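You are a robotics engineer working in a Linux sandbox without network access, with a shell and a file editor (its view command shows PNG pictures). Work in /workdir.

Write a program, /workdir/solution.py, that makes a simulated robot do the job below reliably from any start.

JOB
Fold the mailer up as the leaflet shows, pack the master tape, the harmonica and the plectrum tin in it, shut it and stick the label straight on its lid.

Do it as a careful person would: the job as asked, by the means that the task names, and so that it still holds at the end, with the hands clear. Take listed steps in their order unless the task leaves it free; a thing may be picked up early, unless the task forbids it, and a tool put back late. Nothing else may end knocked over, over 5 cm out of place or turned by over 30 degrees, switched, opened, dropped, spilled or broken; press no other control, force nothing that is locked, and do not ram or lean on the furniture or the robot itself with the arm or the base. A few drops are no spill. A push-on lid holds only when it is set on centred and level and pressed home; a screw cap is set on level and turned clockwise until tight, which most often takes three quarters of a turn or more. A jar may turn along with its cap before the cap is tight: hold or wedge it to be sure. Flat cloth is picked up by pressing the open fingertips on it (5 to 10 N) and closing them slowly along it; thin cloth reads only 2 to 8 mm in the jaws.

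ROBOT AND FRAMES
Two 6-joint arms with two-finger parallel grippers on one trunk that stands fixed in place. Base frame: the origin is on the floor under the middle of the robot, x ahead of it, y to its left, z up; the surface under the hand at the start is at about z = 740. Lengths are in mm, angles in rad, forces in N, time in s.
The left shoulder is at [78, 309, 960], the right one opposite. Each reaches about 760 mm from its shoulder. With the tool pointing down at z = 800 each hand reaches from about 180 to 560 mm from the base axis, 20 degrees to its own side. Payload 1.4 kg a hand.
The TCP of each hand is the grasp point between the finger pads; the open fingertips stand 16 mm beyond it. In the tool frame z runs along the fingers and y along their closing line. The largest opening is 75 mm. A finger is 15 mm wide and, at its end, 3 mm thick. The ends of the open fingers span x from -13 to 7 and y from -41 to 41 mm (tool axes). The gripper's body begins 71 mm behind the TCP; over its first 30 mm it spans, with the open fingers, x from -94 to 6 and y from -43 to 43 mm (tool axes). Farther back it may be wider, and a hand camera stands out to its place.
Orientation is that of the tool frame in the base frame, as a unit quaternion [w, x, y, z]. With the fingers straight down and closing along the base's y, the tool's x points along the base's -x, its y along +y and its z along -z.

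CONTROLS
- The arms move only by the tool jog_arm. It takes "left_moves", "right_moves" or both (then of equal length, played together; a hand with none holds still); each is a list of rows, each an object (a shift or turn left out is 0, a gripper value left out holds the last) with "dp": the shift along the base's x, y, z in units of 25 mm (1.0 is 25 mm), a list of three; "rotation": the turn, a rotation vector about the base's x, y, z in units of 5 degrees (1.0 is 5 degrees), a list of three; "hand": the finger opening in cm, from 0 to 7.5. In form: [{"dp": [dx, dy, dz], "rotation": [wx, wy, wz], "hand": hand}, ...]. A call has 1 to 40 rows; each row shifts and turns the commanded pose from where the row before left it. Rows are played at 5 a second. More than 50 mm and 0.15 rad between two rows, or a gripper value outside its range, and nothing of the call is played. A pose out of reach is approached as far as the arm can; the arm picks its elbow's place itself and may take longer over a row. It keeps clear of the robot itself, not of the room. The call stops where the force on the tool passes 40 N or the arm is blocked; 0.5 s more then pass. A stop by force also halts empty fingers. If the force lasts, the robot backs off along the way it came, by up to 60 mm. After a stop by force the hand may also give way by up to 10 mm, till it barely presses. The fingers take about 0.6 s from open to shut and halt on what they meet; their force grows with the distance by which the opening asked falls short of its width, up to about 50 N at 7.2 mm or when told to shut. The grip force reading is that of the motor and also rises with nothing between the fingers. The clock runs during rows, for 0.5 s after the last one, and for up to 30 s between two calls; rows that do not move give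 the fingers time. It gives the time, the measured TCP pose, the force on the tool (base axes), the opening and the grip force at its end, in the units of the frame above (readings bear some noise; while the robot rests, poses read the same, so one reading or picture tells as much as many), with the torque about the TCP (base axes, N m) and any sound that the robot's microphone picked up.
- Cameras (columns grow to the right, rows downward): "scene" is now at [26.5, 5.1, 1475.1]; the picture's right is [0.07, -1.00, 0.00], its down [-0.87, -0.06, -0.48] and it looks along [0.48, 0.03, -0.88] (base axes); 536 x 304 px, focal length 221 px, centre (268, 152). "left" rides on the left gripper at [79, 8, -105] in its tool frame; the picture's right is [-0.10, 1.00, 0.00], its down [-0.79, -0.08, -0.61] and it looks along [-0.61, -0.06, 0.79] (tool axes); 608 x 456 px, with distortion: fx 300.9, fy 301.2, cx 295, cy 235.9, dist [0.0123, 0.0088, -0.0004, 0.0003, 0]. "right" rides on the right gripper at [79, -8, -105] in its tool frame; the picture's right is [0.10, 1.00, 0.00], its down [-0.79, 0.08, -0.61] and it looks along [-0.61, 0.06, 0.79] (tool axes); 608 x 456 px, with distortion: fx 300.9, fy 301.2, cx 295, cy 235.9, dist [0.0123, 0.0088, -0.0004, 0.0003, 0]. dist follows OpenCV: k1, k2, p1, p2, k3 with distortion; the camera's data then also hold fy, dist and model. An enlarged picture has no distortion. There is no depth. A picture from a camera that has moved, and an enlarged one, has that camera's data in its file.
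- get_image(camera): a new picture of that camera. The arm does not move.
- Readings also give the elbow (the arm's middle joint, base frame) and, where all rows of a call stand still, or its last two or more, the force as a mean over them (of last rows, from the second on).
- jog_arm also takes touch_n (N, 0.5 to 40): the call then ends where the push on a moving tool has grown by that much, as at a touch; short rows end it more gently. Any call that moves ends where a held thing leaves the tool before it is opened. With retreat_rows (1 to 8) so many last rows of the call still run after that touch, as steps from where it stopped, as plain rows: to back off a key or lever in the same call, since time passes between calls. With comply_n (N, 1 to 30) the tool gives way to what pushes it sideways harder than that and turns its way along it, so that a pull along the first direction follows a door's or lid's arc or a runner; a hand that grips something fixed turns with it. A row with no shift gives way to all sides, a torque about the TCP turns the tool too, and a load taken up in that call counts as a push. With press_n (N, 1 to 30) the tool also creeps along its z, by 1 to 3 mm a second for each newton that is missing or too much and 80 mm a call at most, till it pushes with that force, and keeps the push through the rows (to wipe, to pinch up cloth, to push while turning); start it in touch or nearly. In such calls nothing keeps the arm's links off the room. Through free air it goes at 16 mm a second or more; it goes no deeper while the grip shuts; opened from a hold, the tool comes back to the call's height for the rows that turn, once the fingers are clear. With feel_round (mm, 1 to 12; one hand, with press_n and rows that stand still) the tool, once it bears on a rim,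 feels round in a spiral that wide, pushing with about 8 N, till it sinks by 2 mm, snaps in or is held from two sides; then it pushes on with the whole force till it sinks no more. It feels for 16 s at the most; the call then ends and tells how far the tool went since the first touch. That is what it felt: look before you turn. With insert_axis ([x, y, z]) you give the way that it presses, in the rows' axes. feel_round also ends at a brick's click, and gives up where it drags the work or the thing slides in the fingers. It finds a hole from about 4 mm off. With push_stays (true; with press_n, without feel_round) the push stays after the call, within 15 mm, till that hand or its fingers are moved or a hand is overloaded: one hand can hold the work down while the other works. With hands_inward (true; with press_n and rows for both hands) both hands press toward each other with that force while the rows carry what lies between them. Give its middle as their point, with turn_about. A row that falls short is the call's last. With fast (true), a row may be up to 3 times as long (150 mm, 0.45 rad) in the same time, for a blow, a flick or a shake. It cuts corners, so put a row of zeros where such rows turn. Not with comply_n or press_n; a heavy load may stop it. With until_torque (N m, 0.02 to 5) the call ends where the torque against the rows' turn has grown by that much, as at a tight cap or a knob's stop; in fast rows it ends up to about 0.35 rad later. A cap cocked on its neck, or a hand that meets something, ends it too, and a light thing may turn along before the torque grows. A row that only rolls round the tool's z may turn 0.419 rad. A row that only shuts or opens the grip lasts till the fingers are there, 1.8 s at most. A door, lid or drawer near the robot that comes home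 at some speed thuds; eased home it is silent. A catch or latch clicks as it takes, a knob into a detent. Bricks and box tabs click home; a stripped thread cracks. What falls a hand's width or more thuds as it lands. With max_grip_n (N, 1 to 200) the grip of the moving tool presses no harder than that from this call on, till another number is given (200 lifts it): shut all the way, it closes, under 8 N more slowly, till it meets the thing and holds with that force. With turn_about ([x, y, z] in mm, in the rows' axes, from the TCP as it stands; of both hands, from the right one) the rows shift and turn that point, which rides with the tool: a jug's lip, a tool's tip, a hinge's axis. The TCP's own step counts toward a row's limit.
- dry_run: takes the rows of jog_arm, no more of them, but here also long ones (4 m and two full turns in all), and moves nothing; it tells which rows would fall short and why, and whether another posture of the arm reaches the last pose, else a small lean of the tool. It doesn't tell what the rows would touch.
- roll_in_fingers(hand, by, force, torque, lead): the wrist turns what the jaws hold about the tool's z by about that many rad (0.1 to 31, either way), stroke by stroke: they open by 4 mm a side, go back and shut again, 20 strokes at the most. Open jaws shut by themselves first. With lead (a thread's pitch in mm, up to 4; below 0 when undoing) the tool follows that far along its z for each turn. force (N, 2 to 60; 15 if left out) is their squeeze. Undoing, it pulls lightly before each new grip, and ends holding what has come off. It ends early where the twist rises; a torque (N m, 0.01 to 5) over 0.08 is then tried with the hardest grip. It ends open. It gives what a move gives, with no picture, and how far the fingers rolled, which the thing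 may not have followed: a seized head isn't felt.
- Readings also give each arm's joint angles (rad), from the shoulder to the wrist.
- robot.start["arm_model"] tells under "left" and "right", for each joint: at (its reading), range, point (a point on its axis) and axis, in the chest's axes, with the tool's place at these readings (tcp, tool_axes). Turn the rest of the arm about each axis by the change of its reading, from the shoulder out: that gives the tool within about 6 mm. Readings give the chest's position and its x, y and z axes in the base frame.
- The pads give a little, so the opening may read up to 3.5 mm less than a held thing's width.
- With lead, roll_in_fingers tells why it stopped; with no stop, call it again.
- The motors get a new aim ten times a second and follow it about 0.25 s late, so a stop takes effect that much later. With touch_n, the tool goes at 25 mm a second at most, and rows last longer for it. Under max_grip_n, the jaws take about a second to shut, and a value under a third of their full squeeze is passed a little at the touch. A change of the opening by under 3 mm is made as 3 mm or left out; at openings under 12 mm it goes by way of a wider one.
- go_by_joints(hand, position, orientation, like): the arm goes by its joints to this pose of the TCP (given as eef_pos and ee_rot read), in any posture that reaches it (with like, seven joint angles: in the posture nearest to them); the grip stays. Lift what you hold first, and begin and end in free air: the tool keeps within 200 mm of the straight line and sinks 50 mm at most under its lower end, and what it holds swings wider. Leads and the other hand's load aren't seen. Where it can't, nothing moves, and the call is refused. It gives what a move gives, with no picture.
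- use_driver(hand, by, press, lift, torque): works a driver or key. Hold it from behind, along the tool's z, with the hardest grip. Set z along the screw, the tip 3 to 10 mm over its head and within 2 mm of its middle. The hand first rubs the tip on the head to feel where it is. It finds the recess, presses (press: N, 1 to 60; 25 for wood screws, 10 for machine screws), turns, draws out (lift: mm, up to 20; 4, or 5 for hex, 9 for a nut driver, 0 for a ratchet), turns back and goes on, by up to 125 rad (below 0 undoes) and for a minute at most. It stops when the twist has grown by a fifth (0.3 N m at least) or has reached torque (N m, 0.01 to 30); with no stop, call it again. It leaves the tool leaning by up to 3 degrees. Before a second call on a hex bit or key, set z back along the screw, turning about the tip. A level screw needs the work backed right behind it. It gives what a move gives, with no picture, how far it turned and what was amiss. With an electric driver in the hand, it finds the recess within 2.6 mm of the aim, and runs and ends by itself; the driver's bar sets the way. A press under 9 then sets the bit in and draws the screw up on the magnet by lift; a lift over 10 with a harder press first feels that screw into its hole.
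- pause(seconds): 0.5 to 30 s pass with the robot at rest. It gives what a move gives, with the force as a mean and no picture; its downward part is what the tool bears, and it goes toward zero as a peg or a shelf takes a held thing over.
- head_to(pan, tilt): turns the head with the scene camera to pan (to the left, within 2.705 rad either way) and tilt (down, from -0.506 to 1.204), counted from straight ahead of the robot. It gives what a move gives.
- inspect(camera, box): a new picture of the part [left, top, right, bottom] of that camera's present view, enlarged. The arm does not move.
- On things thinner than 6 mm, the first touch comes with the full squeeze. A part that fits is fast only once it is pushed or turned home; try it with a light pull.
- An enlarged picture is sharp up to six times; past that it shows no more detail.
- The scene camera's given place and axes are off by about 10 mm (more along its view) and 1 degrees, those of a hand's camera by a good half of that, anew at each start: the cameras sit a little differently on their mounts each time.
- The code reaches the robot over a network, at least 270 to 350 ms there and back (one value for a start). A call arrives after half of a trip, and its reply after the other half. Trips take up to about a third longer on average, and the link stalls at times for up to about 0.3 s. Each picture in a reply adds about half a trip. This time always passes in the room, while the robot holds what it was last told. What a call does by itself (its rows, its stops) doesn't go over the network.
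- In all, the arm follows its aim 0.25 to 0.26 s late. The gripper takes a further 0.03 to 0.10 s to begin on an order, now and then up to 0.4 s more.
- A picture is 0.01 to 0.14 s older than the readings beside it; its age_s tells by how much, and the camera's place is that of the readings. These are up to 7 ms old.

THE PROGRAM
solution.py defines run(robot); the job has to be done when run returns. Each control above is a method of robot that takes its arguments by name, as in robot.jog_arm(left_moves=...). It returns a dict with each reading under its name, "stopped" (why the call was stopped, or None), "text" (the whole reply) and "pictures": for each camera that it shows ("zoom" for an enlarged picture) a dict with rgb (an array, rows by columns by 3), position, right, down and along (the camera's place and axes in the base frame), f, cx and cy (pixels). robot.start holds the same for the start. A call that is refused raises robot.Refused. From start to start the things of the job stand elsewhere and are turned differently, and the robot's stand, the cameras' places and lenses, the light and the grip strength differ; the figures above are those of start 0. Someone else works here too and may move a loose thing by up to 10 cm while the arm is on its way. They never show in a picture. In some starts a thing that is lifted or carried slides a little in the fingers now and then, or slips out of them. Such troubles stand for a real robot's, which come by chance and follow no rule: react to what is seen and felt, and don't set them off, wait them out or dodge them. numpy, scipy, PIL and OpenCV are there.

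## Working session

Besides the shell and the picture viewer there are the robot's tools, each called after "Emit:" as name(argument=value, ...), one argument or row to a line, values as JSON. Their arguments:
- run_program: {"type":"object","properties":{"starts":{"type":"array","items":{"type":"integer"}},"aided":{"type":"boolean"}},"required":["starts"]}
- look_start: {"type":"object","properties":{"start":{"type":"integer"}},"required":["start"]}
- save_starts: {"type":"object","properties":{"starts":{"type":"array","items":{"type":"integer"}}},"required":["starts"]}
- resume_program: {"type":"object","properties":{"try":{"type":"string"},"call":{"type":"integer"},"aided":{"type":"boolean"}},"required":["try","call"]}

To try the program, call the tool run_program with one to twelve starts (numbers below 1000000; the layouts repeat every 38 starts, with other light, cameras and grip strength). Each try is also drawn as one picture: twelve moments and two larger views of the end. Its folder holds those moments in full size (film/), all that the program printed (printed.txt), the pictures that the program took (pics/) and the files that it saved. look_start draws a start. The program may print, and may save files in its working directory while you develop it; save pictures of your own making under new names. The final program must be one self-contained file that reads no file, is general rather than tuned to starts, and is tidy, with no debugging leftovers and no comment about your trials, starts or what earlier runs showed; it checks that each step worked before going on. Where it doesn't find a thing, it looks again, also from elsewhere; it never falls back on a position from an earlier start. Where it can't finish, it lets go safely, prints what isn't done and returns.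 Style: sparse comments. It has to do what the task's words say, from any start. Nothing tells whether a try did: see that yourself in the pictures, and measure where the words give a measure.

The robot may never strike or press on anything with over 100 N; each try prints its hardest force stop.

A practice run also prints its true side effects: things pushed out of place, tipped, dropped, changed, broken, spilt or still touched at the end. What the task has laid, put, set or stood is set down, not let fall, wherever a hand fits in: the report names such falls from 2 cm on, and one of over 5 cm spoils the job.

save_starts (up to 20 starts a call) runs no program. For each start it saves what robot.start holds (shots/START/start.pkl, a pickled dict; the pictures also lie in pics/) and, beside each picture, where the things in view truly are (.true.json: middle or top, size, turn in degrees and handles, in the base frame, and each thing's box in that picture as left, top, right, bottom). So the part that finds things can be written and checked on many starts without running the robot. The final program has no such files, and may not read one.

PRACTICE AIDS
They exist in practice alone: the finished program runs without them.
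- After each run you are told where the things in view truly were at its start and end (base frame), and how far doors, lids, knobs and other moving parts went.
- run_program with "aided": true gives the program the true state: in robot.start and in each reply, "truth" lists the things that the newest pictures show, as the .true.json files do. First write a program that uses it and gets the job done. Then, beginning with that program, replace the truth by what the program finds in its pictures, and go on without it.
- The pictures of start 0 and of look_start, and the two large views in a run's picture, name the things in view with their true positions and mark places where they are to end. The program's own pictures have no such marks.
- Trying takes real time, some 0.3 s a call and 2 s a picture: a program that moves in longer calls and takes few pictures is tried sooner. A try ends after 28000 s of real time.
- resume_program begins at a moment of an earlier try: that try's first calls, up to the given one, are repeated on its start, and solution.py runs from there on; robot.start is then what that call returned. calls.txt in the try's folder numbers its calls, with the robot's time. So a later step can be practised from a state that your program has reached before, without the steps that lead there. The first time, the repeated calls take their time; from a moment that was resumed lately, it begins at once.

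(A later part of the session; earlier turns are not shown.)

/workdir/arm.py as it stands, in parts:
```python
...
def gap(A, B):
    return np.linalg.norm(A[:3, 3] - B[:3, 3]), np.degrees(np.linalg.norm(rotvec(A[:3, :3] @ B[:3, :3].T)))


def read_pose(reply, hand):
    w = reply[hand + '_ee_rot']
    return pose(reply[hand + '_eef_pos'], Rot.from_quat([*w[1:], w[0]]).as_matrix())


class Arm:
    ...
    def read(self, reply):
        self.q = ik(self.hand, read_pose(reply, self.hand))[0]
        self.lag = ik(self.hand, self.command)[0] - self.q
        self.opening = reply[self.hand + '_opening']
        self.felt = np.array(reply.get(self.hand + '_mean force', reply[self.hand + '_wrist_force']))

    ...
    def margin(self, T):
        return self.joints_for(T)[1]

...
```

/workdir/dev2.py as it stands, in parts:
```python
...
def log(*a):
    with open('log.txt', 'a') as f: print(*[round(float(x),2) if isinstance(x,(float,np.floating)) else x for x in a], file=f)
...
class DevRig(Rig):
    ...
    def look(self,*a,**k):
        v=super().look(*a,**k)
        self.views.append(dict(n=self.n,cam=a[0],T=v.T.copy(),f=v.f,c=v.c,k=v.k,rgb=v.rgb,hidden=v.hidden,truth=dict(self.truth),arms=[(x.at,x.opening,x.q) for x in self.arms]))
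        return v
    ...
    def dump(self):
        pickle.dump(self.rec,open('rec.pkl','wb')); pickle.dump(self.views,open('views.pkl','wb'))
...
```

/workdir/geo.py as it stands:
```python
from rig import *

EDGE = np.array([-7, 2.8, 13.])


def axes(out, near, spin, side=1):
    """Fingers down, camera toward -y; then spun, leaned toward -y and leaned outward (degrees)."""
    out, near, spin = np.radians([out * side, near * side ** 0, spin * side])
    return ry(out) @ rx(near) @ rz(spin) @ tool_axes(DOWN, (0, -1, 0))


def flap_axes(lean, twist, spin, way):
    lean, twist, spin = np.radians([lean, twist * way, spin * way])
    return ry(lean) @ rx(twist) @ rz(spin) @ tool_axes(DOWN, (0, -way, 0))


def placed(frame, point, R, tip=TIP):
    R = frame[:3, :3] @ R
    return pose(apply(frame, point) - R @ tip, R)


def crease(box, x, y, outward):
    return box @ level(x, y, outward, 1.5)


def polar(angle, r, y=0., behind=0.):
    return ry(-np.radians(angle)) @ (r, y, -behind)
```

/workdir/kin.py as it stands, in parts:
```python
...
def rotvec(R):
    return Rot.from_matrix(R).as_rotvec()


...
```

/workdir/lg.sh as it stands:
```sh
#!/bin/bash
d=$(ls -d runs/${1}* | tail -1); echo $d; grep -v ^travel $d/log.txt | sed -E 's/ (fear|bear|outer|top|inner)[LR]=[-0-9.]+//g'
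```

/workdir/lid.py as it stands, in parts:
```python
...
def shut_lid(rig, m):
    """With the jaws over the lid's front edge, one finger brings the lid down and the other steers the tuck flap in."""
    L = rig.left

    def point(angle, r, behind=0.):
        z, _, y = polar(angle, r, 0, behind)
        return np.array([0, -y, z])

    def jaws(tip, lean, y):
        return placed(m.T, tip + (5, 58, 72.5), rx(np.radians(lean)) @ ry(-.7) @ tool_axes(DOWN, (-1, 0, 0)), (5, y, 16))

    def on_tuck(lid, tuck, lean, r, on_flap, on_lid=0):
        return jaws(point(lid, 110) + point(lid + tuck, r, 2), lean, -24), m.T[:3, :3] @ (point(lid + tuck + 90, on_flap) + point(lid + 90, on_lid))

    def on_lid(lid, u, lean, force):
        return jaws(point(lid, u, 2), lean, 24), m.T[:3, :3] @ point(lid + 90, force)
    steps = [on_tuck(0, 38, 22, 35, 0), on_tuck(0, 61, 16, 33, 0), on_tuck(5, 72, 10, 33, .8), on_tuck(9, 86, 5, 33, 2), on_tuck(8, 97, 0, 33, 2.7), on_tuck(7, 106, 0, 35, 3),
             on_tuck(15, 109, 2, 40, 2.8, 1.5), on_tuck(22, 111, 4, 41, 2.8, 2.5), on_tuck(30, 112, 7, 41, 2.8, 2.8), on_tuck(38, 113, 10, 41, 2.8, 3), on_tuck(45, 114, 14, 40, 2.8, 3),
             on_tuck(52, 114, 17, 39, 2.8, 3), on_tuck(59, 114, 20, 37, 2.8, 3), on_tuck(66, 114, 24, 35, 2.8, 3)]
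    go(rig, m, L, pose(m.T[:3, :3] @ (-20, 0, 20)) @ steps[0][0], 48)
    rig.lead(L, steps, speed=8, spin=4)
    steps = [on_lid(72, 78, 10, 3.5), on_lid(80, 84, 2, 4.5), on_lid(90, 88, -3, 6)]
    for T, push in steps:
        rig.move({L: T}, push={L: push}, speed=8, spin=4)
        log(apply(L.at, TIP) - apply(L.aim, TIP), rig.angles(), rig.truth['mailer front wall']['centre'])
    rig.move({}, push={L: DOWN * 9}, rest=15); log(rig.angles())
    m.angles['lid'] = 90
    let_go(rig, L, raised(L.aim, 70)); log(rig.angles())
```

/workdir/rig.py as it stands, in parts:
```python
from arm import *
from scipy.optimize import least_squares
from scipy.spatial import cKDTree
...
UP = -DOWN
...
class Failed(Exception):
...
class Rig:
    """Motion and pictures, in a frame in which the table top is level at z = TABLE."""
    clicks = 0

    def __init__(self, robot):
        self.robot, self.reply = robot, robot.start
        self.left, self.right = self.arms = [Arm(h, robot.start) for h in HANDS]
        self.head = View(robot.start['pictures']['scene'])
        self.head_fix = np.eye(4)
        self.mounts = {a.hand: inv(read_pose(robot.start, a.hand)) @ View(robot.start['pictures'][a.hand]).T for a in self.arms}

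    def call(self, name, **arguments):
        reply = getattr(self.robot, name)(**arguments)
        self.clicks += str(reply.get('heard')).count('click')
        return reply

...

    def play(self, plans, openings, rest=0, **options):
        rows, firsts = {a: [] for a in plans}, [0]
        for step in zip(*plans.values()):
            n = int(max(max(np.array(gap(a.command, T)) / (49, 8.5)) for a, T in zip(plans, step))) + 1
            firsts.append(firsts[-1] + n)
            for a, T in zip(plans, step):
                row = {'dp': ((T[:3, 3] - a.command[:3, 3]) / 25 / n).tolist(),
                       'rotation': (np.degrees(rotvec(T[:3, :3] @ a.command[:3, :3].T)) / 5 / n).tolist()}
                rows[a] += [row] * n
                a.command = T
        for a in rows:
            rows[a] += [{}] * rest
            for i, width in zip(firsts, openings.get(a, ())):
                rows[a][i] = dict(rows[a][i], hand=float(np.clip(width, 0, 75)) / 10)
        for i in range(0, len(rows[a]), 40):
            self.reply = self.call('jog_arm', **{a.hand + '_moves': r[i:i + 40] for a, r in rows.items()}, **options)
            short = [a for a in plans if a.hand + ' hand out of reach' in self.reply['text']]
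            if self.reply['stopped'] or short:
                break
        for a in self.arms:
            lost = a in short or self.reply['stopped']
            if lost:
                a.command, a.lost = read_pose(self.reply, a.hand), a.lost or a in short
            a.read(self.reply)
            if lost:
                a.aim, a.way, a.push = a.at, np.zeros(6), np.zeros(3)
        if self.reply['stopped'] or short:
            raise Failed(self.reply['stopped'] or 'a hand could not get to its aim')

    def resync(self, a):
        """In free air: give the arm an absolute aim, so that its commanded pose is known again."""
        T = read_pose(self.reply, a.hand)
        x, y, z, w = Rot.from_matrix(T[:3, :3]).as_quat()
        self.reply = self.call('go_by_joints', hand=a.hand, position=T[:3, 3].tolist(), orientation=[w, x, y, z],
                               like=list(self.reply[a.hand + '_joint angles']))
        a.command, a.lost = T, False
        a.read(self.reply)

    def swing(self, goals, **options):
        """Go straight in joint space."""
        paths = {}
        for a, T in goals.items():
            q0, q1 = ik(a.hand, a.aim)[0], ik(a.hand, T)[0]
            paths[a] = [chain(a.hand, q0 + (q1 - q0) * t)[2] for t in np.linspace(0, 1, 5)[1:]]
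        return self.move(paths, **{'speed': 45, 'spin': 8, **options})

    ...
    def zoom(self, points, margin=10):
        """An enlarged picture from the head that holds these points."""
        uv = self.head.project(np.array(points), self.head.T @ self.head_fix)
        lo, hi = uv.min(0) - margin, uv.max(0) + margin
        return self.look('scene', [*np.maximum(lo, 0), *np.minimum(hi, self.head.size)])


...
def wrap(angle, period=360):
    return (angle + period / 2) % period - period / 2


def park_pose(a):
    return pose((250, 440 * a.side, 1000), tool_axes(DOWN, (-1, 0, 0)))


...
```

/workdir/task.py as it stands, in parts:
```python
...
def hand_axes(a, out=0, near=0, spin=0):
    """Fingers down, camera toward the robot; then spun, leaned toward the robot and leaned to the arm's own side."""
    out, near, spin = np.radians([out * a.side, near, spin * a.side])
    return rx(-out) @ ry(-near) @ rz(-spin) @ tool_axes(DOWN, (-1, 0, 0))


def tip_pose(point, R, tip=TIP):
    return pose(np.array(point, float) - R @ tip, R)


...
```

```bash
cd /workdir; python3 - <<'E'
import pickle,glob,numpy as np
from dev2 import *
r=pickle.load(open(glob.glob('runs/053*/rec.pkl')[0],'rb'))
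for x in r[-3:]:
    y=x['reply']; print(x['n'],{k:v for k,v in y.items() if 'force' in k or 'opening' in k or 'eef_pos' in k})
print(r[-1]['reply']['text'][:1500])
E
tail -3 runs/053*/calls.txt | cut -c1-600
```

```text
270 {'left_eef_pos': [398.3, -101.8, 884.6], 'left_wrist_force': [0.7, -1.0, 3.9], 'left_opening': 47.9, 'left_grip_force': 1.7, 'right_eef_pos': [403.7, -194.7, 814.3], 'right_wrist_force': [1.4, -0.8, 19.5], 'right_opening': 10.1, 'right_grip_force': 7.0}
271 {'left_eef_pos': [394.4, -101.5, 877.2], 'left_wrist_force': [-0.6, 1.8, 5.6], 'left_opening': 48.3, 'left_grip_force': 3.2, 'right_eef_pos': [403.7, -194.6, 814.3], 'right_wrist_force': [0.6, -1.6, 19.1], 'right_opening': 10.1, 'right_grip_force': 7.0}
272 {'left_eef_pos': [391.8, -102.3, 871.0], 'left_wrist_force': [-2.2, 1.8, 3.6], 'left_opening': 47.9, 'left_grip_force': 2.0, 'right_eef_pos': [403.8, -192.9, 819.8], 'right_wrist_force': [-0.6, -2.6, 4.0], 'right_opening': 9.1, 'right_grip_force': 0.8}
time: 681.8
left_eef_pos: [391.8, -102.3, 871.0]
left_ee_rot: [0.374, 0.714, 0.574, -0.147]
left_wrist_force: [-2.2, 1.8, 3.6]
left_ft_torque: [-0.01, -0.07, 0.01]
left_opening: 47.9
left_grip_force: 2.0
left_joint angles: [0.843, 0.527, 0.0, 1.799, 0.037, 1.264, -0.817]
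left_elbow: [161.0, 186.1, 1188.1]
right_eef_pos: [403.8, -192.9, 819.8]
right_ee_rot: [0.065, 0.059, 0.908, 0.41]
right_wrist_force: [-0.6, -2.6, 4.0]
right_ft_torque: [0.05, 0.0, -0.02]
right_opening: 9.1
right_grip_force: 0.8
right_joint angles: [-0.063, 0.585, 0.0, 1.997, 0.379, 0.73, 0.148]
right_elbow: [224.8, -310.1, 1180.0]
left joints allow a turn about the tool's z of: [1.222, -2.967]
chest position: [-0.1, -0.1, 960.0]
chest axes: [[1.0, 0.0, 0.0002], [0.0, 1.0, 0.0], [-0.0002, 0.0, 1.0]]
head pan, tilt: [0.244, 0.885]
stopped in row 2 (left hand): the held thing left the tool; the commanded pose is now the measured one
270 678.1 s jog_arm
271 679.7 s jog_arm
272 681.8 s jog_arm
```

```bash
cd /workdir; python3 - <<'E'
s=open('rig.py').read()
i=s.index("    def play(self"); j=s.index("    def resync(")
s=s[:i]+'''    def play(self, plans, openings, rest=0, **options):
        """Send commanded poses and openings to the robot. A flap that slips out of the jaws ends a call; the rest is then sent anew."""
        count = max(map(len, plans.values()))
        steps = [{a: (p[min(i, count - 1)], openings[a][i] if i < len(openings.get(a, ())) else None) for a, p in plans.items()}
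                 for i in range(count + rest)]
        while steps:
            rows, owners = {a: [] for a in steps[0]}, []
            for i, step in enumerate(steps):
                n = int(max(max(np.array(gap(a.command, T)) / (49, 8.5)) for a, (T, _) in step.items())) + 1
                if len(owners) + n > 40:
                    break
                owners += [i] * n
                for a in rows:
                    T, width = step.get(a, (a.command, None))
                    row = {'dp': ((T[:3, 3] - a.command[:3, 3]) / 25 / n).round(5).tolist(),
                           'rotation': (np.degrees(rotvec(T[:3, :3] @ a.command[:3, :3].T)) / 5 / n).round(5).tolist()}
                    rows[a] += [row if width is None else dict(row, hand=float(np.clip(width, 0, 75)) / 10)] * n
                    a.command = T
            self.reply = self.call('jog_arm', **{a.hand + '_moves': r for a, r in rows.items()}, **options)
            stopped = self.reply['stopped']
            short = [a for a in rows if a.hand + ' hand out of reach' in self.reply['text']]
            slipped = stopped and 'held thing left' in stopped and not short and not self.carrying
            if slipped:
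                row = re.search(r'row (\\d+)', stopped)
                steps = steps[owners[min(int(row[1]) if row else 40, len(owners)) - 1]:]
                steps[0] = {**{a: (a.command, None) for a in self.arms}, **steps[0]}
            else:
                steps = steps[owners[-1] + 1:]
            for a in self.arms:
                if stopped or a in short:
                    a.command, a.lost = read_pose(self.reply, a.hand), a.lost or a in short
                a.read(self.reply)
                if (stopped or a in short) and not slipped:
                    a.aim, a.way, a.push = a.at, np.zeros(6), np.zeros(3)
            if (stopped or short) and not slipped:
                raise Failed(stopped or 'a hand could not get to its aim')

'''+s[j:]
s=s.replace("    clicks = 0\n","    clicks, carrying = 0, False\n").replace("from arm import *\n","import re\nfrom arm import *\n")
open('rig.py','w').write(s)
E
```

```text
(no output)
```

Emit:
resume_program(
  try="052_start21",
  call=252,
  aided=true,
)

```text
start 21: the program ran to its end; ended at 701 s after 28 calls; force stops 0; side effects: none; picture: runs/054_start21/film.png
truly, at the start (base frame, mm): mailer middle [402.0, -11.0, 741.0], turned -102.0 degrees; master tape middle [550.0, -368.0, 752.0], turned 83.0 degrees; mailer inside top [406.0, -12.0, 743.0], turned -102.0 degrees; harmonica middle [455.0, -352.0, 753.0], turned 76.0 degrees; plectrum tin middle [369.0, -336.0, 752.0], turned 86.0 degrees; label middle [439.0, 334.0, 815.0], turned -97.0 degrees; label feeder middle [476.0, 329.0, 777.0], turned -97.0 degrees; mailer left inner wall middle [443.0, 181.0, 741.0], turned to 0.0 degrees (shut 90.0, open 0.0); purple post tray middle [463.0, -353.0, 746.0], turned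 80.0 degrees; mailer left wall top middle [435.0, 144.0, 741.0], turned to 0.0 degrees (shut 90.0, open 0.0); mailer left front ear middle [335.0, 111.0, 741.0], turned to -0.0 degrees (shut 90.0, open 0.0); mailer left outer wall middle [427.0, 106.0, 741.0], turned to -0.0 degrees (shut 90.0, open 0.0); mailer right inner wall middle [362.0, -203.0, 741.0], turned to 0.0 degrees (shut 90.0, open 0.0); mailer front wall middle [313.0, 8.0, 741.0], turned to 0.0 degrees (shut 90.0, open 0.0); mailer left back ear middle [513.0, 74.0, 741.0], turned to 0.0 degrees (shut 90.0, open 0.0)
truly, at the end (base frame, mm): mailer middle [424.0, -97.0, 741.0], turned -95.0 degrees; master tape middle [551.0, -372.0, 752.0], turned 85.0 degrees; harmonica middle [456.0, -358.0, 753.0], turned 78.0 degrees; plectrum tin middle [370.0, -345.0, 752.0], turned 88.0 degrees; label middle [439.0, 334.0, 815.0], turned -97.0 degrees; mailer right wall top middle [417.0, -177.0, 813.0], turned to 81.6 degrees (shut 90.0, open 0.0); mailer right outer wall middle [417.0, -181.0, 777.0], turned to 89.7 degrees (shut 90.0, open 0.0); mailer right inner wall middle [417.0, -173.0, 779.0], turned to 97.7 degrees (shut 90.0, open 0.0); mailer right lid wing middle [420.0, -166.0, 784.0], turned to 97.5 degrees (shut 90.0, open 0.0); mailer front wall middle [367.0, -93.0, 777.0], turned to 89.3 degrees (shut 90.0, open 0.0); mailer tuck flap middle [370.0, -93.0, 776.0], turned to 88.3 degrees (shut 90.0, open 0.0); mailer lid middle [424.0, -97.0, 810.0], turned to 91.3 degrees (shut 90.0, open 0.0); label feeder middle [476.0, 329.0, 777.0], turned -97.0 degrees; purple post tray middle [464.0, -359.0, 746.0], turned 82.0 degrees; mailer back wall middle [479.0, -102.0, 777.0], turned to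 91.0 degrees (shut 90.0, open 0.0); mailer left wall top middle [430.0, -17.0, 813.0], turned to 87.9 degrees (shut 90.0, open 0.0)
truly, parts that move: mailer left inner wall turns from 90 (shut) to 0 (open) degrees: 0 at the start, 0 to 0 on the way, 0 at the end; mailer left wall top turns from 90 (shut) to 0 (open) degrees: 0 at the start, 0 to 88.1 on the way, 87.9 at the end; mailer left front ear turns from 90 (shut) to 0 (open) degrees: -0 at the start, -0 to 89.5 on the way, 89.5 at the end; mailer left outer wall turns from 90 (shut) to 0 (open) degrees: -0 at the start, -0 to -0 on the way, -0 at the end; mailer right inner wall turns from 90 (shut) to 0 (open) degrees: 0 at the start, 0 to 97.8 on the way, 97.7 at the end; mailer front wall turns from 90 (shut) to 0 (open) degrees: 0 at the start, 0 to 89.4 on the way, 89.3 at the end; mailer left back ear turns from 90 (shut) to 0 (open) degrees: 0 at the start, 0 to 0 on the way, 0 at the end; mailer right wall top turns from 90 (shut) to 0 (open) degrees: 81.6 at the start, 81.5 to 81.6 on the way, 81.6 at the end
```

```bash
cd /workdir; ./lg.sh | tail -18
```

```text
lead [-0.6  1.6 -1.6] [-0.7  0.4  0.6] back=90.8 front=89.4 wingL=89.1 lid=6.7 wingR=97.7 tuck=90.0
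lead [ 0.9  1.1 -0. ] [-0.7  0.5  0.5] back=90.8 front=89.4 wingL=89.1 lid=7.8 wingR=97.7 tuck=99.8
lead [ 4.5 -1.7  3.7] [-0.6  0.6  0.5] back=91.0 front=89.4 wingL=89.1 lid=10.2 wingR=97.6 tuck=108.5
lead [ 3.9 -1.8  4.1] [-0.4  0.5  0.7] back=91.0 front=89.4 wingL=89.1 lid=10.2 wingR=97.6 tuck=109.2
lead [-1.1 -1.7 -0.3] [-0.2  0.5  1. ] back=91.0 front=89.4 wingL=89.1 lid=13.3 wingR=97.6 tuck=111.6
lead [-3.5 -1.6 -2.7] [-0.2  0.2  0.9] front=89.4 wingL=89.1 lid=19.1 wingR=97.6 tuck=114.1
lead [ 4.7 -1.   1.8] [-0.3 -0.   0.6] front=89.4 wingL=89.1 lid=35.6 wingR=97.6 tuck=109.9
lead [ 3.4 -1.2  0.6] [ 0.  -0.2  0.5] front=89.4 wingL=89.1 lid=41.1 wingR=97.6 tuck=111.1
lead [ 1.1 -0.9 -0.2] [ 0.3 -0.4  0.3] front=89.4 wingL=89.1 lid=46.9 wingR=97.6 tuck=114.2
lead [-0.4 -0.8 -3.5] [ 0.5 -0.6  0.2] front=89.4 wingL=89.1 lid=51.6 wingR=97.6 tuck=114.6
lead [-1.8 -0.6 -3.8] [ 0.7 -1.  -0.4] front=89.4 wingL=89.1 lid=59.2 wingR=97.6 tuck=114.6
[ 9.5 -1.3  0.3] front=89.4 wingL=89.1 lid=63.8 wingR=97.6 tuck=106.3 [367.0, -93.0, 777.0]
[  2.6   4.6 -12. ] front=89.4 wingL=89.1 lid=85.1 wingR=97.6 tuck=94.3 [367.0, -93.0, 777.0]
[ 5.8  6.6 -6.3] front=89.3 wingL=89.1 lid=91.3 wingR=97.5 tuck=88.3 [367.0, -93.0, 777.0]
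front=89.3 lid=91.4 wingR=97.5 tuck=88.3
back=91.1 front=89.3 lid=91.3 wingR=97.5 tuck=88.3
front=89.3 lid=91.3 wingR=97.5 tuck=88.3
CHECKPOINT shut call 280 t 700.5
```

```bash
cd /workdir; sed -i 's/on_tuck(66, 114, 24, 35, 2.8, 3)\]/on_tuck(66, 114, 24, 35, 2.8, 3), on_tuck(71, 114, 26, 33, 2.8, 3)]/; s/steps = \[on_lid(72, 78, 10, 3.5), on_lid(80, 84, 2, 4.5)/steps = [on_lid(73, 76, 12, 3.5), on_lid(81, 82, 3, 4)/' lid.py
python3 - <<'E'
import json,glob,numpy as np
for s in range(38):
    d={}
    for f in glob.glob(f'shots/{s}/pics/*.true.json'):
        for t in json.load(open(f))['things']: d[t['name']]=t
    o=[]
    for n in('mailer','purple post tray','master tape','harmonica','plectrum tin','label feeder','label'):
        t=d.get(n); o.append('%4d %4d %4d'%(*t['centre'][:2],t['yaw']) if t else '      --      ')
    print('%2d'%s,' |'.join(o))
E
cat > solution.py <<'E'
import sys
sys.path.insert(0,'/workdir')
from dev2 import *
import task
from task import *
task.log=log
def run(robot):
    g=DevRig(robot); L,R=g.arms
    try:
        g.swing({a:park_pose(a) for a in g.arms},rest=1)
        g.look('scene'); t=g.truth
        c=np.array(t['purple post tray']['centre']); g.zoom([c+(170,170,0),c-(170,170,0),c+(170,-170,0),c-(170,-170,0)],0)
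        c=np.array(t['label feeder']['centre']); g.zoom([c+(100,100,0),c-(100,100,0),c+(100,-100,0),c-(100,-100,0)],5)
        for n in('master tape','harmonica','plectrum tin'):
            c=np.array(t[n]['centre']); h=np.degrees(np.arctan2(c[1]+300,c[0]-60)); yaw=h+wrap(t[n]['yaw']-h,180)
            g.swing({R:tip_pose(c+(0,0,70),rot(UP,yaw)@hand_axes(R,0,25))},grip={R:75},rest=1); g.look('right')
        c=np.array(t['label']['centre']); yaw=t['label']['yaw']+90
        g.swing({R:park_pose(R),L:tip_pose(c+(0,0,70),rot(UP,yaw)@hand_axes(L,0,25))},rest=1); g.look('left')
        T=tip_pose(c+rot(UP,yaw)@(-110,0,10),rot(UP,yaw)@hand_axes(L,0,40,0)); log(np.degrees(L.margin(T)))
        if L.margin(T)>.05: g.swing({L:T},rest=1); g.look('left')
    except Failed as e: log(e)
    finally: g.dump()
E
```

```text
 0  412   32 -125 | 470 -309  -78 | 385 -328  -75 | 478 -308  -82 | 563 -289  -72 | 504  354  -84 | 466  350  -84
 1  523   64  143 | 500 -378 -116 | 421 -339 -113 | 507 -382 -121 | 585 -420 -110 | 570  345  -90 | 532  345  -90
 2  410   28 -125 | 406 -293   80 | 493 -308   83 | 398 -292   76 | 313 -277   86 |      --       | 425  464  -97
 3  357  145 -119 |      --       | 324 -187 -171 | 335 -283 -178 | 344 -369 -168 |      --       | 421  443  -91
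 4  481   92  -72 | 451 -343   14 | 472 -428   17 | 449 -335   10 | 428 -251   20 | 579  433 -119 | 546  451 -119
 5  508   -2   41 |      --       | 489 -476  -19 | 525 -387  -26 | 558 -307  -16 |      --       | 523  390 -116
 6  339  -64  -92 | 376 -398  127 | 446 -345  130 | 370 -403  123 | 300 -455  133 |      --       | 417  378  -96
 7  384  128 -134 | 425 -230   88 | 513 -234   91 | 417 -230   84 | 330 -227   94 |      --       | 471  458  -77
 8  535  -99   33 |      --       | 584 -497   52 | 512 -434   45 | 447 -376   55 |      --       | 527  312 -125
 9  386   60  -91 |      --       | 389 -382  -97 | 484 -398 -104 | 570 -413  -94 |      --       | 417  382  -91
10  434 -110   14 | 520 -468  -71 | 437 -496  -68 | 528 -465  -76 | 610 -438  -65 |      --       | 478  258  -84
11  366   87 -180 |      --       | 346 -312  -99 | 440 -333 -106 | 525 -352  -96 |      --       | 439  303  -72
12  462  104 -113 |      --       | 720 -288  102 | 625 -304   95 | 539 -318  105 |      --       | 593  406  -55
13  419 -112  -36 |      --       | 541 -392   89 | 445 -386   82 | 358 -380   92 |      --       | 425  289  -84
14  368  138  -98 |      --       | 443 -218  114 | 353 -252  107 | 272 -283  117 |      --       | 389  487 -117
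15  398    4  -56 | 490 -444   87 | 578 -448   90 | 482 -443   83 | 395 -439   93 | 504  305  -68 | 469  290  -68
16  429  -59  -92 | 457 -365  -88 | 370 -368  -85 | 465 -364  -92 | 552 -361  -82 |      --       | 485  303 -102
17  429   98 -106 |      --       | 383 -261  -99 | 477 -280 -106 | 562 -297  -96 |      --       | 484  392  -95
18  389   96 -156 | 429 -301 -103 | 343 -280 -100 | 436 -302 -107 | 521 -322  -97 |      --       | 436  317  -77
19  370   55  -37 | 391 -271 -117 | 313 -231 -114 | 398 -275 -121 | 476 -314 -111 |      --       | 380  438  -88
20  549   92  124 | 518 -390  120 | 594 -345  123 | 511 -394  116 | 436 -438  126 | 574  353  -80 | 537  346  -80
21  402  -11 -102 | 463 -353   80 | 550 -368   83 | 455 -352   76 | 369 -336   86 | 476  329  -97 | 439  334  -97
22  528   -9   66 |      --       | 716 -337  120 | 630 -381  113 | 552 -420  123 |      --       | 579  369  -83
23  438  -41  -92 | 484 -391  -96 | 397 -381  -93 | 492 -392 -100 | 578 -401  -90 | 511  285  -78 | 474  277  -78
24  470  -16  125 | 436 -361  -78 | 350 -380  -75 | 444 -359  -82 | 529 -341  -72 | 506  357  -83 | 469  353  -83
25  444 -116  -64 | 532 -411  -83 | 445 -422  -80 | 540 -410  -87 | 627 -399  -77 |      --       | 519  221  -96
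26  449  102  -87 | 523 -311  -80 | 437 -327  -77 | 531 -309  -84 |      --       | 574  425  -93 | 536  427  -93
27  345   -1 -125 |      --       | 295 -419  -65 | 384 -383  -72 | 464 -350  -62 |      --       | 374  335  -93
28  395   86  -55 | 325 -242 -158 | 292 -160 -155 | 328 -249 -162 | 360 -330 -152 |      --       | 437  448  -92
29  426  -42  -70 |      --       | 573 -466   69 | 485 -427   62 | 406 -391   72 |      --       | 482  281  -96
30  325   42  -77 | 381 -309  112 | 462 -276  115 | 373 -312  108 | 293 -345  118 |      --       | 396  359 -120
31  414  131 -123 | 453 -294   42 | 511 -360   45 | 448 -288   38 | 390 -223   48 |      --       | 470  446 -105
32  413  -90  -94 | 440 -458 -111 | 357 -427 -108 | 447 -461 -115 | 528 -492 -105 | 524  239  -98 | 486  245  -98
33  441 -100  -97 | 523 -491   60 | 599 -535   63 | 516 -487   56 | 441 -443   66 | 511  245  -89 | 473  244  -89
34  512   21   25 |      --       | 477 -235 -167 | 493 -330 -174 | 507 -416 -164 |      --       | 539  405  -88
35  382 -107  -33 | 444 -458  108 | 528 -432  111 | 437 -461  104 | 354 -487  114 | 477  259  -98 | 439  264  -98
36  457   12  -61 |      --       | 354 -331  -85 | 450 -328  -92 | 537 -325  -82 |      --       | 539  443 -115
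37  458  -91  -89 | 497 -451  -91 | 409 -450  -88 | 505 -451  -95 | 592 -452  -85 |      --       | 519  290 -112
```

Emit:
run_program(
  starts=[21,3,8,14,28,33],
  aided=true,
)

```text
start 21: the program ran to its end; ended at 29 s after 14 calls; force stops 0; side effects: none; picture: runs/055_start21/film.png
truly, at the start (base frame, mm): mailer middle [402.0, -11.0, 741.0], turned -102.0 degrees; master tape middle [550.0, -368.0, 752.0], turned 83.0 degrees; mailer inside top [406.0, -12.0, 743.0], turned -102.0 degrees; harmonica middle [455.0, -352.0, 753.0], turned 76.0 degrees; plectrum tin middle [369.0, -336.0, 752.0], turned 86.0 degrees; label middle [439.0, 334.0, 815.0], turned -97.0 degrees; label feeder middle [476.0, 329.0, 777.0], turned -97.0 degrees; mailer left inner wall middle [443.0, 181.0, 741.0], turned to 0.0 degrees (shut 90.0, open 0.0); purple post tray middle [463.0, -353.0, 746.0], turned 80.0 degrees; mailer left wall top middle [435.0, 144.0, 741.0], turned to 0.0 degrees (shut 90.0, open 0.0); mailer left front ear middle [335.0, 111.0, 741.0], turned to -0.0 degrees (shut 90.0, open 0.0); mailer left outer wall middle [427.0, 106.0, 741.0], turned to -0.0 degrees (shut 90.0, open 0.0); mailer right inner wall middle [362.0, -203.0, 741.0], turned to 0.0 degrees (shut 90.0, open 0.0); mailer front wall middle [313.0, 8.0, 741.0], turned to 0.0 degrees (shut 90.0, open 0.0); mailer left back ear middle [513.0, 74.0, 741.0], turned to 0.0 degrees (shut 90.0, open 0.0)
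truly, at the end (base frame, mm): mailer middle [402.0, -11.0, 741.0], turned -102.0 degrees; master tape middle [550.0, -368.0, 752.0], turned 83.0 degrees; mailer inside top [406.0, -12.0, 743.0], turned -102.0 degrees; harmonica middle [455.0, -352.0, 753.0], turned 76.0 degrees; plectrum tin middle [369.0, -336.0, 752.0], turned 86.0 degrees; label middle [439.0, 334.0, 815.0], turned -97.0 degrees; label feeder middle [476.0, 329.0, 777.0], turned -97.0 degrees; mailer left inner wall middle [443.0, 181.0, 741.0], turned to 0.0 degrees (shut 90.0, open 0.0); mailer left wall top middle [435.0, 144.0, 741.0], turned to 0.0 degrees (shut 90.0, open 0.0); mailer left front ear middle [335.0, 111.0, 741.0], turned to -0.0 degrees (shut 90.0, open 0.0); mailer left outer wall middle [427.0, 106.0, 741.0], turned to -0.0 degrees (shut 90.0, open 0.0); purple post tray middle [463.0, -353.0, 746.0], turned 80.0 degrees; mailer left back ear middle [513.0, 74.0, 741.0], turned to 0.0 degrees (shut 90.0, open 0.0); mailer front wall middle [313.0, 8.0, 741.0], turned to 0.0 degrees (shut 90.0, open 0.0); mailer right inner wall middle [362.0, -203.0, 741.0], turned to 0.0 degrees (shut 90.0, open 0.0); mailer right wall top middle [370.0, -165.0, 741.0], turned to 0.0 degrees (shut 90.0, open 0.0)
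truly, parts that move: mailer left inner wall turns from 90 (shut) to 0 (open) degrees: 0 at the start, 0 to 0 on the way, 0 at the end; mailer left wall top turns from 90 (shut) to 0 (open) degrees: 0 at the start, 0 to 0 on the way, 0 at the end; mailer left front ear turns from 90 (shut) to 0 (open) degrees: -0 at the start, -0 to -0 on the way, -0 at the end; mailer left outer wall turns from 90 (shut) to 0 (open) degrees: -0 at the start, -0 to -0 on the way, -0 at the end; mailer right inner wall turns from 90 (shut) to 0 (open) degrees: 0 at the start, 0 to 0 on the way, 0 at the end; mailer front wall turns from 90 (shut) to 0 (open) degrees: 0 at the start, 0 to 0 on the way, 0 at the end; mailer left back ear turns from 90 (shut) to 0 (open) degrees: 0 at the start, 0 to 0 on the way, 0 at the end; mailer right wall top turns from 90 (shut) to 0 (open) degrees: 0 at the start, 0 to 0 on the way, 0 at the end

start 3: the program ran to its end; ended at 20 s after 14 calls; force stops 0; side effects: none; picture: runs/055_start3/film.png
truly, at the start (base frame, mm): mailer middle [357.0, 145.0, 741.0], turned -119.0 degrees; master tape middle [324.0, -187.0, 752.0], turned -171.0 degrees; mailer inside top [360.0, 143.0, 743.0], turned -119.0 degrees; harmonica middle [335.0, -283.0, 753.0], turned -178.0 degrees; plectrum tin middle [344.0, -369.0, 752.0], turned -168.0 degrees; label middle [421.0, 443.0, 815.0], turned -91.0 degrees; mailer front wall middle [277.0, 190.0, 741.0], turned to 0.0 degrees (shut 90.0, open 0.0); mailer left front ear middle [330.0, 281.0, 741.0], turned to -0.0 degrees (shut 90.0, open 0.0); mailer left outer wall middle [415.0, 248.0, 741.0], turned to -0.0 degrees (shut 90.0, open 0.0); mailer left wall top middle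 [434.0, 282.0, 741.0], turned to 0.0 degrees (shut 90.0, open 0.0); mailer back wall middle [437.0, 99.0, 741.0], turned to -0.0 degrees (shut 90.0, open 0.0); mailer left back ear middle [487.0, 192.0, 741.0], turned to 0.0 degrees (shut 90.0, open 0.0); mailer right front ear middle [226.0, 98.0, 741.0], turned to -0.0 degrees (shut 90.0, open 0.0); mailer right outer wall middle [298.0, 41.0, 741.0], turned to -0.0 degrees (shut 90.0, open 0.0); mailer left inner wall middle [453.0, 315.0, 741.0], turned to 0.0 degrees (shut 90.0, open 0.0); mailer right inner wall middle [261.0, -26.0, 741.0], turned to 0.0 degrees (shut 90.0, open 0.0)
truly, at the end (base frame, mm): mailer middle [357.0, 145.0, 741.0], turned -119.0 degrees; master tape middle [324.0, -187.0, 752.0], turned -171.0 degrees; mailer inside top [360.0, 143.0, 743.0], turned -119.0 degrees; harmonica middle [335.0, -283.0, 753.0], turned -178.0 degrees; plectrum tin middle [344.0, -369.0, 752.0], turned -168.0 degrees; label middle [421.0, 443.0, 815.0], turned -91.0 degrees; label feeder middle [459.0, 442.0, 777.0], turned -91.0 degrees; mailer left front ear middle [330.0, 281.0, 741.0], turned to -0.0 degrees (shut 90.0, open 0.0); mailer left inner wall middle [453.0, 315.0, 741.0], turned to 0.0 degrees (shut 90.0, open 0.0); mailer left wall top middle [434.0, 282.0, 741.0], turned to 0.0 degrees (shut 90.0, open 0.0); mailer left outer wall middle [415.0, 248.0, 741.0], turned to -0.0 degrees (shut 90.0, open 0.0); mailer front wall middle [277.0, 190.0, 741.0], turned to 0.0 degrees (shut 90.0, open 0.0); purple post tray middle [334.0, -275.0, 746.0], turned -174.0 degrees; mailer left back ear middle [487.0, 192.0, 741.0], turned to 0.0 degrees (shut 90.0, open 0.0); mailer right front ear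 middle [226.0, 98.0, 741.0], turned to -0.0 degrees (shut 90.0, open 0.0); mailer back wall middle [437.0, 99.0, 741.0], turned to -0.0 degrees (shut 90.0, open 0.0)
truly, parts that move: mailer front wall turns from 90 (shut) to 0 (open) degrees: 0 at the start, 0 to 0 on the way, 0 at the end; mailer left front ear turns from 90 (shut) to 0 (open) degrees: -0 at the start, -0 to -0 on the way, -0 at the end; mailer left outer wall turns from 90 (shut) to 0 (open) degrees: -0 at the start, -0 to -0 on the way, -0 at the end; mailer left wall top turns from 90 (shut) to 0 (open) degrees: 0 at the start, 0 to 0 on the way, 0 at the end; mailer back wall turns from 90 (shut) to 0 (open) degrees: -0 at the start, -0 to -0 on the way, -0 at the end; mailer left back ear turns from 90 (shut) to 0 (open) degrees: 0 at the start, 0 to 0 on the way, 0 at the end; mailer right front ear turns from 90 (shut) to 0 (open) degrees: -0 at the start, -0 to -0 on the way, -0 at the end; mailer right outer wall turns from 90 (shut) to 0 (open) degrees: -0 at the start, -0 to -0 on the way, -0 at the end

start 8: the program ran to its end; ended at 21 s after 14 calls; force stops 0; side effects: none; picture: runs/055_start8/film.png
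truly, at the start (base frame, mm): mailer middle [535.0, -99.0, 741.0], turned 33.0 degrees; master tape middle [584.0, -497.0, 752.0], turned 52.0 degrees; mailer inside top [532.0, -96.0, 743.0], turned 33.0 degrees; harmonica middle [512.0, -434.0, 753.0], turned 45.0 degrees; plectrum tin middle [447.0, -376.0, 752.0], turned 55.0 degrees; label middle [527.0, 312.0, 815.0], turned -125.0 degrees; mailer left lid wing middle [353.0, 1.0, 741.0], turned to 0.0 degrees (shut 90.0, open 0.0); mailer left back ear middle [397.0, -80.0, 741.0], turned to 0.0 degrees (shut 90.0, open 0.0); mailer tuck flap middle [389.0, 127.0, 741.0], turned to -0.0 degrees (shut 90.0, open 0.0); mailer lid middle [436.0, 54.0, 741.0], turned to -0.0 degrees (shut 90.0, open 0.0); mailer back wall middle [485.0, -22.0, 741.0], turned to -0.0 degrees (shut 90.0, open 0.0); mailer left wall top middle [402.0, -185.0, 741.0], turned to 0.0 degrees (shut 90.0, open 0.0); mailer left inner wall middle [370.0, -205.0, 741.0], turned to 0.0 degrees (shut 90.0, open 0.0); mailer left outer wall middle [434.0, -164.0, 741.0], turned to -0.0 degrees (shut 90.0, open 0.0); mailer right lid wing middle [519.0, 107.0, 741.0], turned to 0.0 degrees (shut 90.0, open 0.0); mailer right back ear middle [574.0, 34.0, 741.0], turned to 0.0 degrees (shut 90.0, open 0.0)
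truly, at the end (base frame, mm): mailer middle [535.0, -99.0, 741.0], turned 33.0 degrees; master tape middle [584.0, -497.0, 752.0], turned 52.0 degrees; mailer inside top [532.0, -96.0, 743.0], turned 33.0 degrees; harmonica middle [512.0, -434.0, 753.0], turned 45.0 degrees; plectrum tin middle [447.0, -376.0, 752.0], turned 55.0 degrees; label middle [527.0, 312.0, 815.0], turned -125.0 degrees; label feeder middle [559.0, 290.0, 777.0], turned -125.0 degrees; mailer tuck flap middle [389.0, 127.0, 741.0], turned to -0.0 degrees (shut 90.0, open 0.0); mailer right lid wing middle [519.0, 107.0, 741.0], turned to 0.0 degrees (shut 90.0, open 0.0); mailer lid middle [436.0, 54.0, 741.0], turned to -0.0 degrees (shut 90.0, open 0.0); mailer left inner wall middle [370.0, -205.0, 741.0], turned to 0.0 degrees (shut 90.0, open 0.0); purple post tray middle [518.0, -439.0, 746.0], turned 49.0 degrees; mailer right back ear middle [574.0, 34.0, 741.0], turned to 0.0 degrees (shut 90.0, open 0.0); mailer left wall top middle [402.0, -185.0, 741.0], turned to 0.0 degrees (shut 90.0, open 0.0); mailer left lid wing middle [353.0, 1.0, 741.0], turned to 0.0 degrees (shut 90.0, open 0.0); mailer left front ear middle [495.0, -232.0, 741.0], turned to -0.0 degrees (shut 90.0, open 0.0)
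truly, parts that move: mailer left lid wing turns from 90 (shut) to 0 (open) degrees: 0 at the start, 0 to 0 on the way, 0 at the end; mailer left back ear turns from 90 (shut) to 0 (open) degrees: 0 at the start, 0 to 0 on the way, 0 at the end; mailer tuck flap turns from 90 (shut) to 0 (open) degrees: -0 at the start, -0 to -0 on the way, -0 at the end; mailer lid turns from 90 (shut) to 0 (open) degrees: -0 at the start, -0 to -0 on the way, -0 at the end; mailer back wall turns from 90 (shut) to 0 (open) degrees: -0 at the start, -0 to -0 on the way, -0 at the end; mailer left wall top turns from 90 (shut) to 0 (open) degrees: 0 at the start, 0 to 0 on the way, 0 at the end; mailer left inner wall turns from 90 (shut) to 0 (open) degrees: 0 at the start, 0 to 0 on the way, 0 at the end; mailer left outer wall turns from 90 (shut) to 0 (open) degrees: -0 at the start, -0 to -0 on the way, -0 at the end

start 14: the program ran to its end; ended at 20 s after 14 calls; force stops 0; side effects: none; picture: runs/055_start14/film.png
truly, at the start (base frame, mm): mailer middle [368.0, 138.0, 741.0], turned -98.0 degrees; master tape middle [443.0, -218.0, 752.0], turned 114.0 degrees; mailer inside top [372.0, 137.0, 743.0], turned -98.0 degrees; harmonica middle [353.0, -252.0, 753.0], turned 107.0 degrees; plectrum tin middle [272.0, -283.0, 752.0], turned 117.0 degrees; label middle [389.0, 487.0, 815.0], turned -117.0 degrees; mailer front wall middle [277.0, 150.0, 741.0], turned to 0.0 degrees (shut 90.0, open 0.0); mailer right front ear middle [264.0, 46.0, 741.0], turned to -0.0 degrees (shut 90.0, open 0.0); mailer left front ear middle [293.0, 254.0, 741.0], turned to -0.0 degrees (shut 90.0, open 0.0); mailer right outer wall middle [352.0,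 20.0, 741.0], turned to -0.0 degrees (shut 90.0, open 0.0); mailer left outer wall middle [384.0, 256.0, 741.0], turned to -0.0 degrees (shut 90.0, open 0.0); mailer back wall middle [460.0, 125.0, 741.0], turned to -0.0 degrees (shut 90.0, open 0.0); mailer right wall top middle [347.0, -19.0, 741.0], turned to 0.0 degrees (shut 90.0, open 0.0); mailer left wall top middle [390.0, 294.0, 741.0], turned to 0.0 degrees (shut 90.0, open 0.0); mailer right back ear middle [444.0, 21.0, 741.0], turned to 0.0 degrees (shut 90.0, open 0.0); mailer left back ear middle [472.0, 229.0, 741.0], turned to 0.0 degrees (shut 90.0, open 0.0)
truly, at the end (base frame, mm): mailer middle [368.0, 138.0, 741.0], turned -98.0 degrees; master tape middle [443.0, -218.0, 752.0], turned 114.0 degrees; mailer inside top [372.0, 137.0, 743.0], turned -98.0 degrees; harmonica middle [353.0, -252.0, 753.0], turned 107.0 degrees; plectrum tin middle [272.0, -283.0, 752.0], turned 117.0 degrees; label middle [389.0, 487.0, 815.0], turned -117.0 degrees; label feeder middle [423.0, 470.0, 777.0], turned -117.0 degrees; mailer left inner wall middle [395.0, 332.0, 741.0], turned to 0.0 degrees (shut 90.0, open 0.0); mailer left wall top middle [390.0, 294.0, 741.0], turned to 0.0 degrees (shut 90.0, open 0.0); mailer left front ear middle [293.0, 254.0, 741.0], turned to -0.0 degrees (shut 90.0, open 0.0); mailer left outer wall middle [384.0, 256.0, 741.0], turned to -0.0 degrees (shut 90.0, open 0.0); purple post tray middle [360.0, -249.0, 746.0], turned 111.0 degrees; mailer left back ear middle [472.0, 229.0, 741.0], turned to 0.0 degrees (shut 90.0, open 0.0); mailer front wall middle [277.0, 150.0, 741.0], turned to 0.0 degrees (shut 90.0, open 0.0); mailer left lid wing middle [562.0, 210.0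, 741.0], turned to 0.0 degrees (shut 90.0, open 0.0); mailer back wall middle [460.0, 125.0, 741.0], turned to -0.0 degrees (shut 90.0, open 0.0)
truly, parts that move: mailer front wall turns from 90 (shut) to 0 (open) degrees: 0 at the start, 0 to 0 on the way, 0 at the end; mailer right front ear turns from 90 (shut) to 0 (open) degrees: -0 at the start, -0 to -0 on the way, -0 at the end; mailer left front ear turns from 90 (shut) to 0 (open) degrees: -0 at the start, -0 to -0 on the way, -0 at the end; mailer right outer wall turns from 90 (shut) to 0 (open) degrees: -0 at the start, -0 to -0 on the way, -0 at the end; mailer left outer wall turns from 90 (shut) to 0 (open) degrees: -0 at the start, -0 to -0 on the way, -0 at the end; mailer back wall turns from 90 (shut) to 0 (open) degrees: -0 at the start, -0 to -0 on the way, -0 at the end; mailer right wall top turns from 90 (shut) to 0 (open) degrees: 0 at the start, 0 to 0 on the way, 0 at the end; mailer left wall top turns from 90 (shut) to 0 (open) degrees: 0 at the start, 0 to 0 on the way, 0 at the end

start 28: the program ran to its end; ended at 19 s after 14 calls; force stops 0; side effects: none; picture: runs/055_start28/film.png
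truly, at the start (base frame, mm): mailer middle [395.0, 86.0, 741.0], turned -55.0 degrees; master tape middle [292.0, -160.0, 752.0], turned -155.0 degrees; mailer inside top [398.0, 88.0, 743.0], turned -55.0 degrees; harmonica middle [328.0, -249.0, 753.0], turned -162.0 degrees; plectrum tin middle [360.0, -330.0, 752.0], turned -152.0 degrees; label middle [437.0, 448.0, 815.0], turned -92.0 degrees; mailer left outer wall middle [326.0, 183.0, 741.0], turned to -0.0 degrees (shut 90.0, open 0.0); mailer left front ear middle [260.0, 119.0, 741.0], turned to -0.0 degrees (shut 90.0, open 0.0); mailer left wall top middle [304.0, 214.0, 741.0], turned to 0.0 degrees (shut 90.0, open 0.0); mailer front wall middle [320.0, 33.0, 741.0], turned to 0.0 degrees (shut 90.0, open 0.0); mailer right front ear middle [382.0, -53.0, 741.0], turned to -0.0 degrees (shut 90.0, open 0.0); purple post tray middle [325.0, -242.0, 746.0], turned -158.0 degrees; mailer left inner wall middle [282.0, 246.0, 741.0], turned to 0.0 degrees (shut 90.0, open 0.0); mailer left back ear middle [408.0, 224.0, 741.0], turned to 0.0 degrees (shut 90.0, open 0.0); mailer back wall middle [470.0, 139.0, 741.0], turned to -0.0 degrees (shut 90.0, open 0.0); mailer right outer wall middle [464.0, -11.0, 741.0], turned to -0.0 degrees (shut 90.0, open 0.0)
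truly, at the end (base frame, mm): mailer middle [395.0, 86.0, 741.0], turned -55.0 degrees; master tape middle [292.0, -160.0, 752.0], turned -155.0 degrees; mailer inside top [398.0, 88.0, 743.0], turned -55.0 degrees; harmonica middle [328.0, -249.0, 753.0], turned -162.0 degrees; plectrum tin middle [360.0, -330.0, 752.0], turned -152.0 degrees; label middle [437.0, 448.0, 815.0], turned -92.0 degrees; label feeder middle [475.0, 446.0, 777.0], turned -92.0 degrees; mailer left inner wall middle [282.0, 246.0, 741.0], turned to 0.0 degrees (shut 90.0, open 0.0); mailer left wall top middle [304.0, 214.0, 741.0], turned to 0.0 degrees (shut 90.0, open 0.0); mailer left back ear middle [408.0, 224.0, 741.0], turned to 0.0 degrees (shut 90.0, open 0.0); mailer left lid wing middle [487.0, 271.0, 741.0], turned to 0.0 degrees (shut 90.0, open 0.0); mailer left outer wall middle [326.0, 183.0, 741.0], turned to -0.0 degrees (shut 90.0, open 0.0); purple post tray middle [325.0, -242.0, 746.0], turned -158.0 degrees; mailer left front ear middle [260.0, 119.0, 741.0], turned to -0.0 degrees (shut 90.0, open 0.0); mailer lid middle [544.0, 191.0, 741.0], turned to -0.0 degrees (shut 90.0, open 0.0); mailer back wall middle [470.0, 139.0, 741.0], turned to -0.0 degrees (shut 90.0, open 0.0)
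truly, parts that move: mailer left outer wall turns from 90 (shut) to 0 (open) degrees: -0 at the start, -0 to -0 on the way, -0 at the end; mailer left front ear turns from 90 (shut) to 0 (open) degrees: -0 at the start, -0 to -0 on the way, -0 at the end; mailer left wall top turns from 90 (shut) to 0 (open) degrees: 0 at the start, 0 to 0 on the way, 0 at the end; mailer front wall turns from 90 (shut) to 0 (open) degrees: 0 at the start, 0 to 0 on the way, 0 at the end; mailer right front ear turns from 90 (shut) to 0 (open) degrees: -0 at the start, -0 to -0 on the way, -0 at the end; mailer left inner wall turns from 90 (shut) to 0 (open) degrees: 0 at the start, 0 to 0 on the way, 0 at the end; mailer left back ear turns from 90 (shut) to 0 (open) degrees: 0 at the start, 0 to 0 on the way, 0 at the end; mailer back wall turns from 90 (shut) to 0 (open) degrees: -0 at the start, -0 to -0 on the way, -0 at the end

start 33: the program ran to its end; ended at 20 s after 14 calls; force stops 0; side effects: none; picture: runs/055_start33/film.png
truly, at the start (base frame, mm): mailer middle [441.0, -100.0, 741.0], turned -97.0 degrees; master tape middle [599.0, -535.0, 752.0], turned 63.0 degrees; mailer inside top [445.0, -101.0, 743.0], turned -97.0 degrees; harmonica middle [516.0, -487.0, 753.0], turned 56.0 degrees; plectrum tin middle [441.0, -443.0, 752.0], turned 66.0 degrees; label middle [473.0, 244.0, 815.0], turned -89.0 degrees; label feeder middle [511.0, 245.0, 777.0], turned -89.0 degrees; mailer left inner wall middle [464.0, 94.0, 741.0], turned to 0.0 degrees (shut 90.0, open 0.0); purple post tray middle [523.0, -491.0, 746.0], turned 60.0 degrees; mailer left wall top middle [459.0, 56.0, 741.0], turned to 0.0 degrees (shut 90.0, open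 0.0); mailer left front ear middle [363.0, 14.0, 741.0], turned to -0.0 degrees (shut 90.0, open 0.0); mailer left outer wall middle [455.0, 18.0, 741.0], turned to -0.0 degrees (shut 90.0, open 0.0); mailer right inner wall middle [419.0, -295.0, 741.0], turned to 0.0 degrees (shut 90.0, open 0.0)
truly, at the end (base frame, mm): mailer middle [441.0, -100.0, 741.0], turned -97.0 degrees; master tape middle [599.0, -535.0, 752.0], turned 63.0 degrees; mailer inside top [445.0, -101.0, 743.0], turned -97.0 degrees; harmonica middle [516.0, -487.0, 753.0], turned 56.0 degrees; plectrum tin middle [441.0, -443.0, 752.0], turned 66.0 degrees; label middle [473.0, 244.0, 815.0], turned -89.0 degrees; label feeder middle [511.0, 245.0, 777.0], turned -89.0 degrees; mailer left inner wall middle [464.0, 94.0, 741.0], turned to 0.0 degrees (shut 90.0, open 0.0); mailer left wall top middle [459.0, 56.0, 741.0], turned to 0.0 degrees (shut 90.0, open 0.0); mailer left front ear middle [363.0, 14.0, 741.0], turned to -0.0 degrees (shut 90.0, open 0.0); mailer left outer wall middle [455.0, 18.0, 741.0], turned to -0.0 degrees (shut 90.0, open 0.0); mailer left back ear middle [543.0, -6.0, 741.0], turned to 0.0 degrees (shut 90.0, open 0.0); mailer right inner wall middle [419.0, -295.0, 741.0], turned to 0.0 degrees (shut 90.0, open 0.0); mailer front wall middle [350.0, -90.0, 741.0], turned to 0.0 degrees (shut 90.0, open 0.0); mailer right wall top middle [423.0, -257.0, 741.0], turned to 0.0 degrees (shut 90.0, open 0.0); mailer right front ear middle [339.0, -195.0, 741.0], turned to -0.0 degrees (shut 90.0, open 0.0)
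truly, parts that move: mailer left inner wall turns from 90 (shut) to 0 (open) degrees: 0 at the start, 0 to 0 on the way, 0 at the end; mailer left wall top turns from 90 (shut) to 0 (open) degrees: 0 at the start, 0 to 0 on the way, 0 at the end; mailer left front ear turns from 90 (shut) to 0 (open) degrees: -0 at the start, -0 to -0 on the way, -0 at the end; mailer left outer wall turns from 90 (shut) to 0 (open) degrees: -0 at the start, -0 to -0 on the way, -0 at the end; mailer right inner wall turns from 90 (shut) to 0 (open) degrees: 0 at the start, 0 to 0 on the way, 0 at the end; mailer right wall top turns from 90 (shut) to 0 (open) degrees: 0 at the start, 0 to 0 on the way, 0 at the end; mailer right front ear turns from 90 (shut) to 0 (open) degrees: -0 at the start, -0 to -0 on the way, -0 at the end; mailer right outer wall turns from 90 (shut) to 0 (open) degrees: -0 at the start, -0 to -0 on the way, -0 at the end
```

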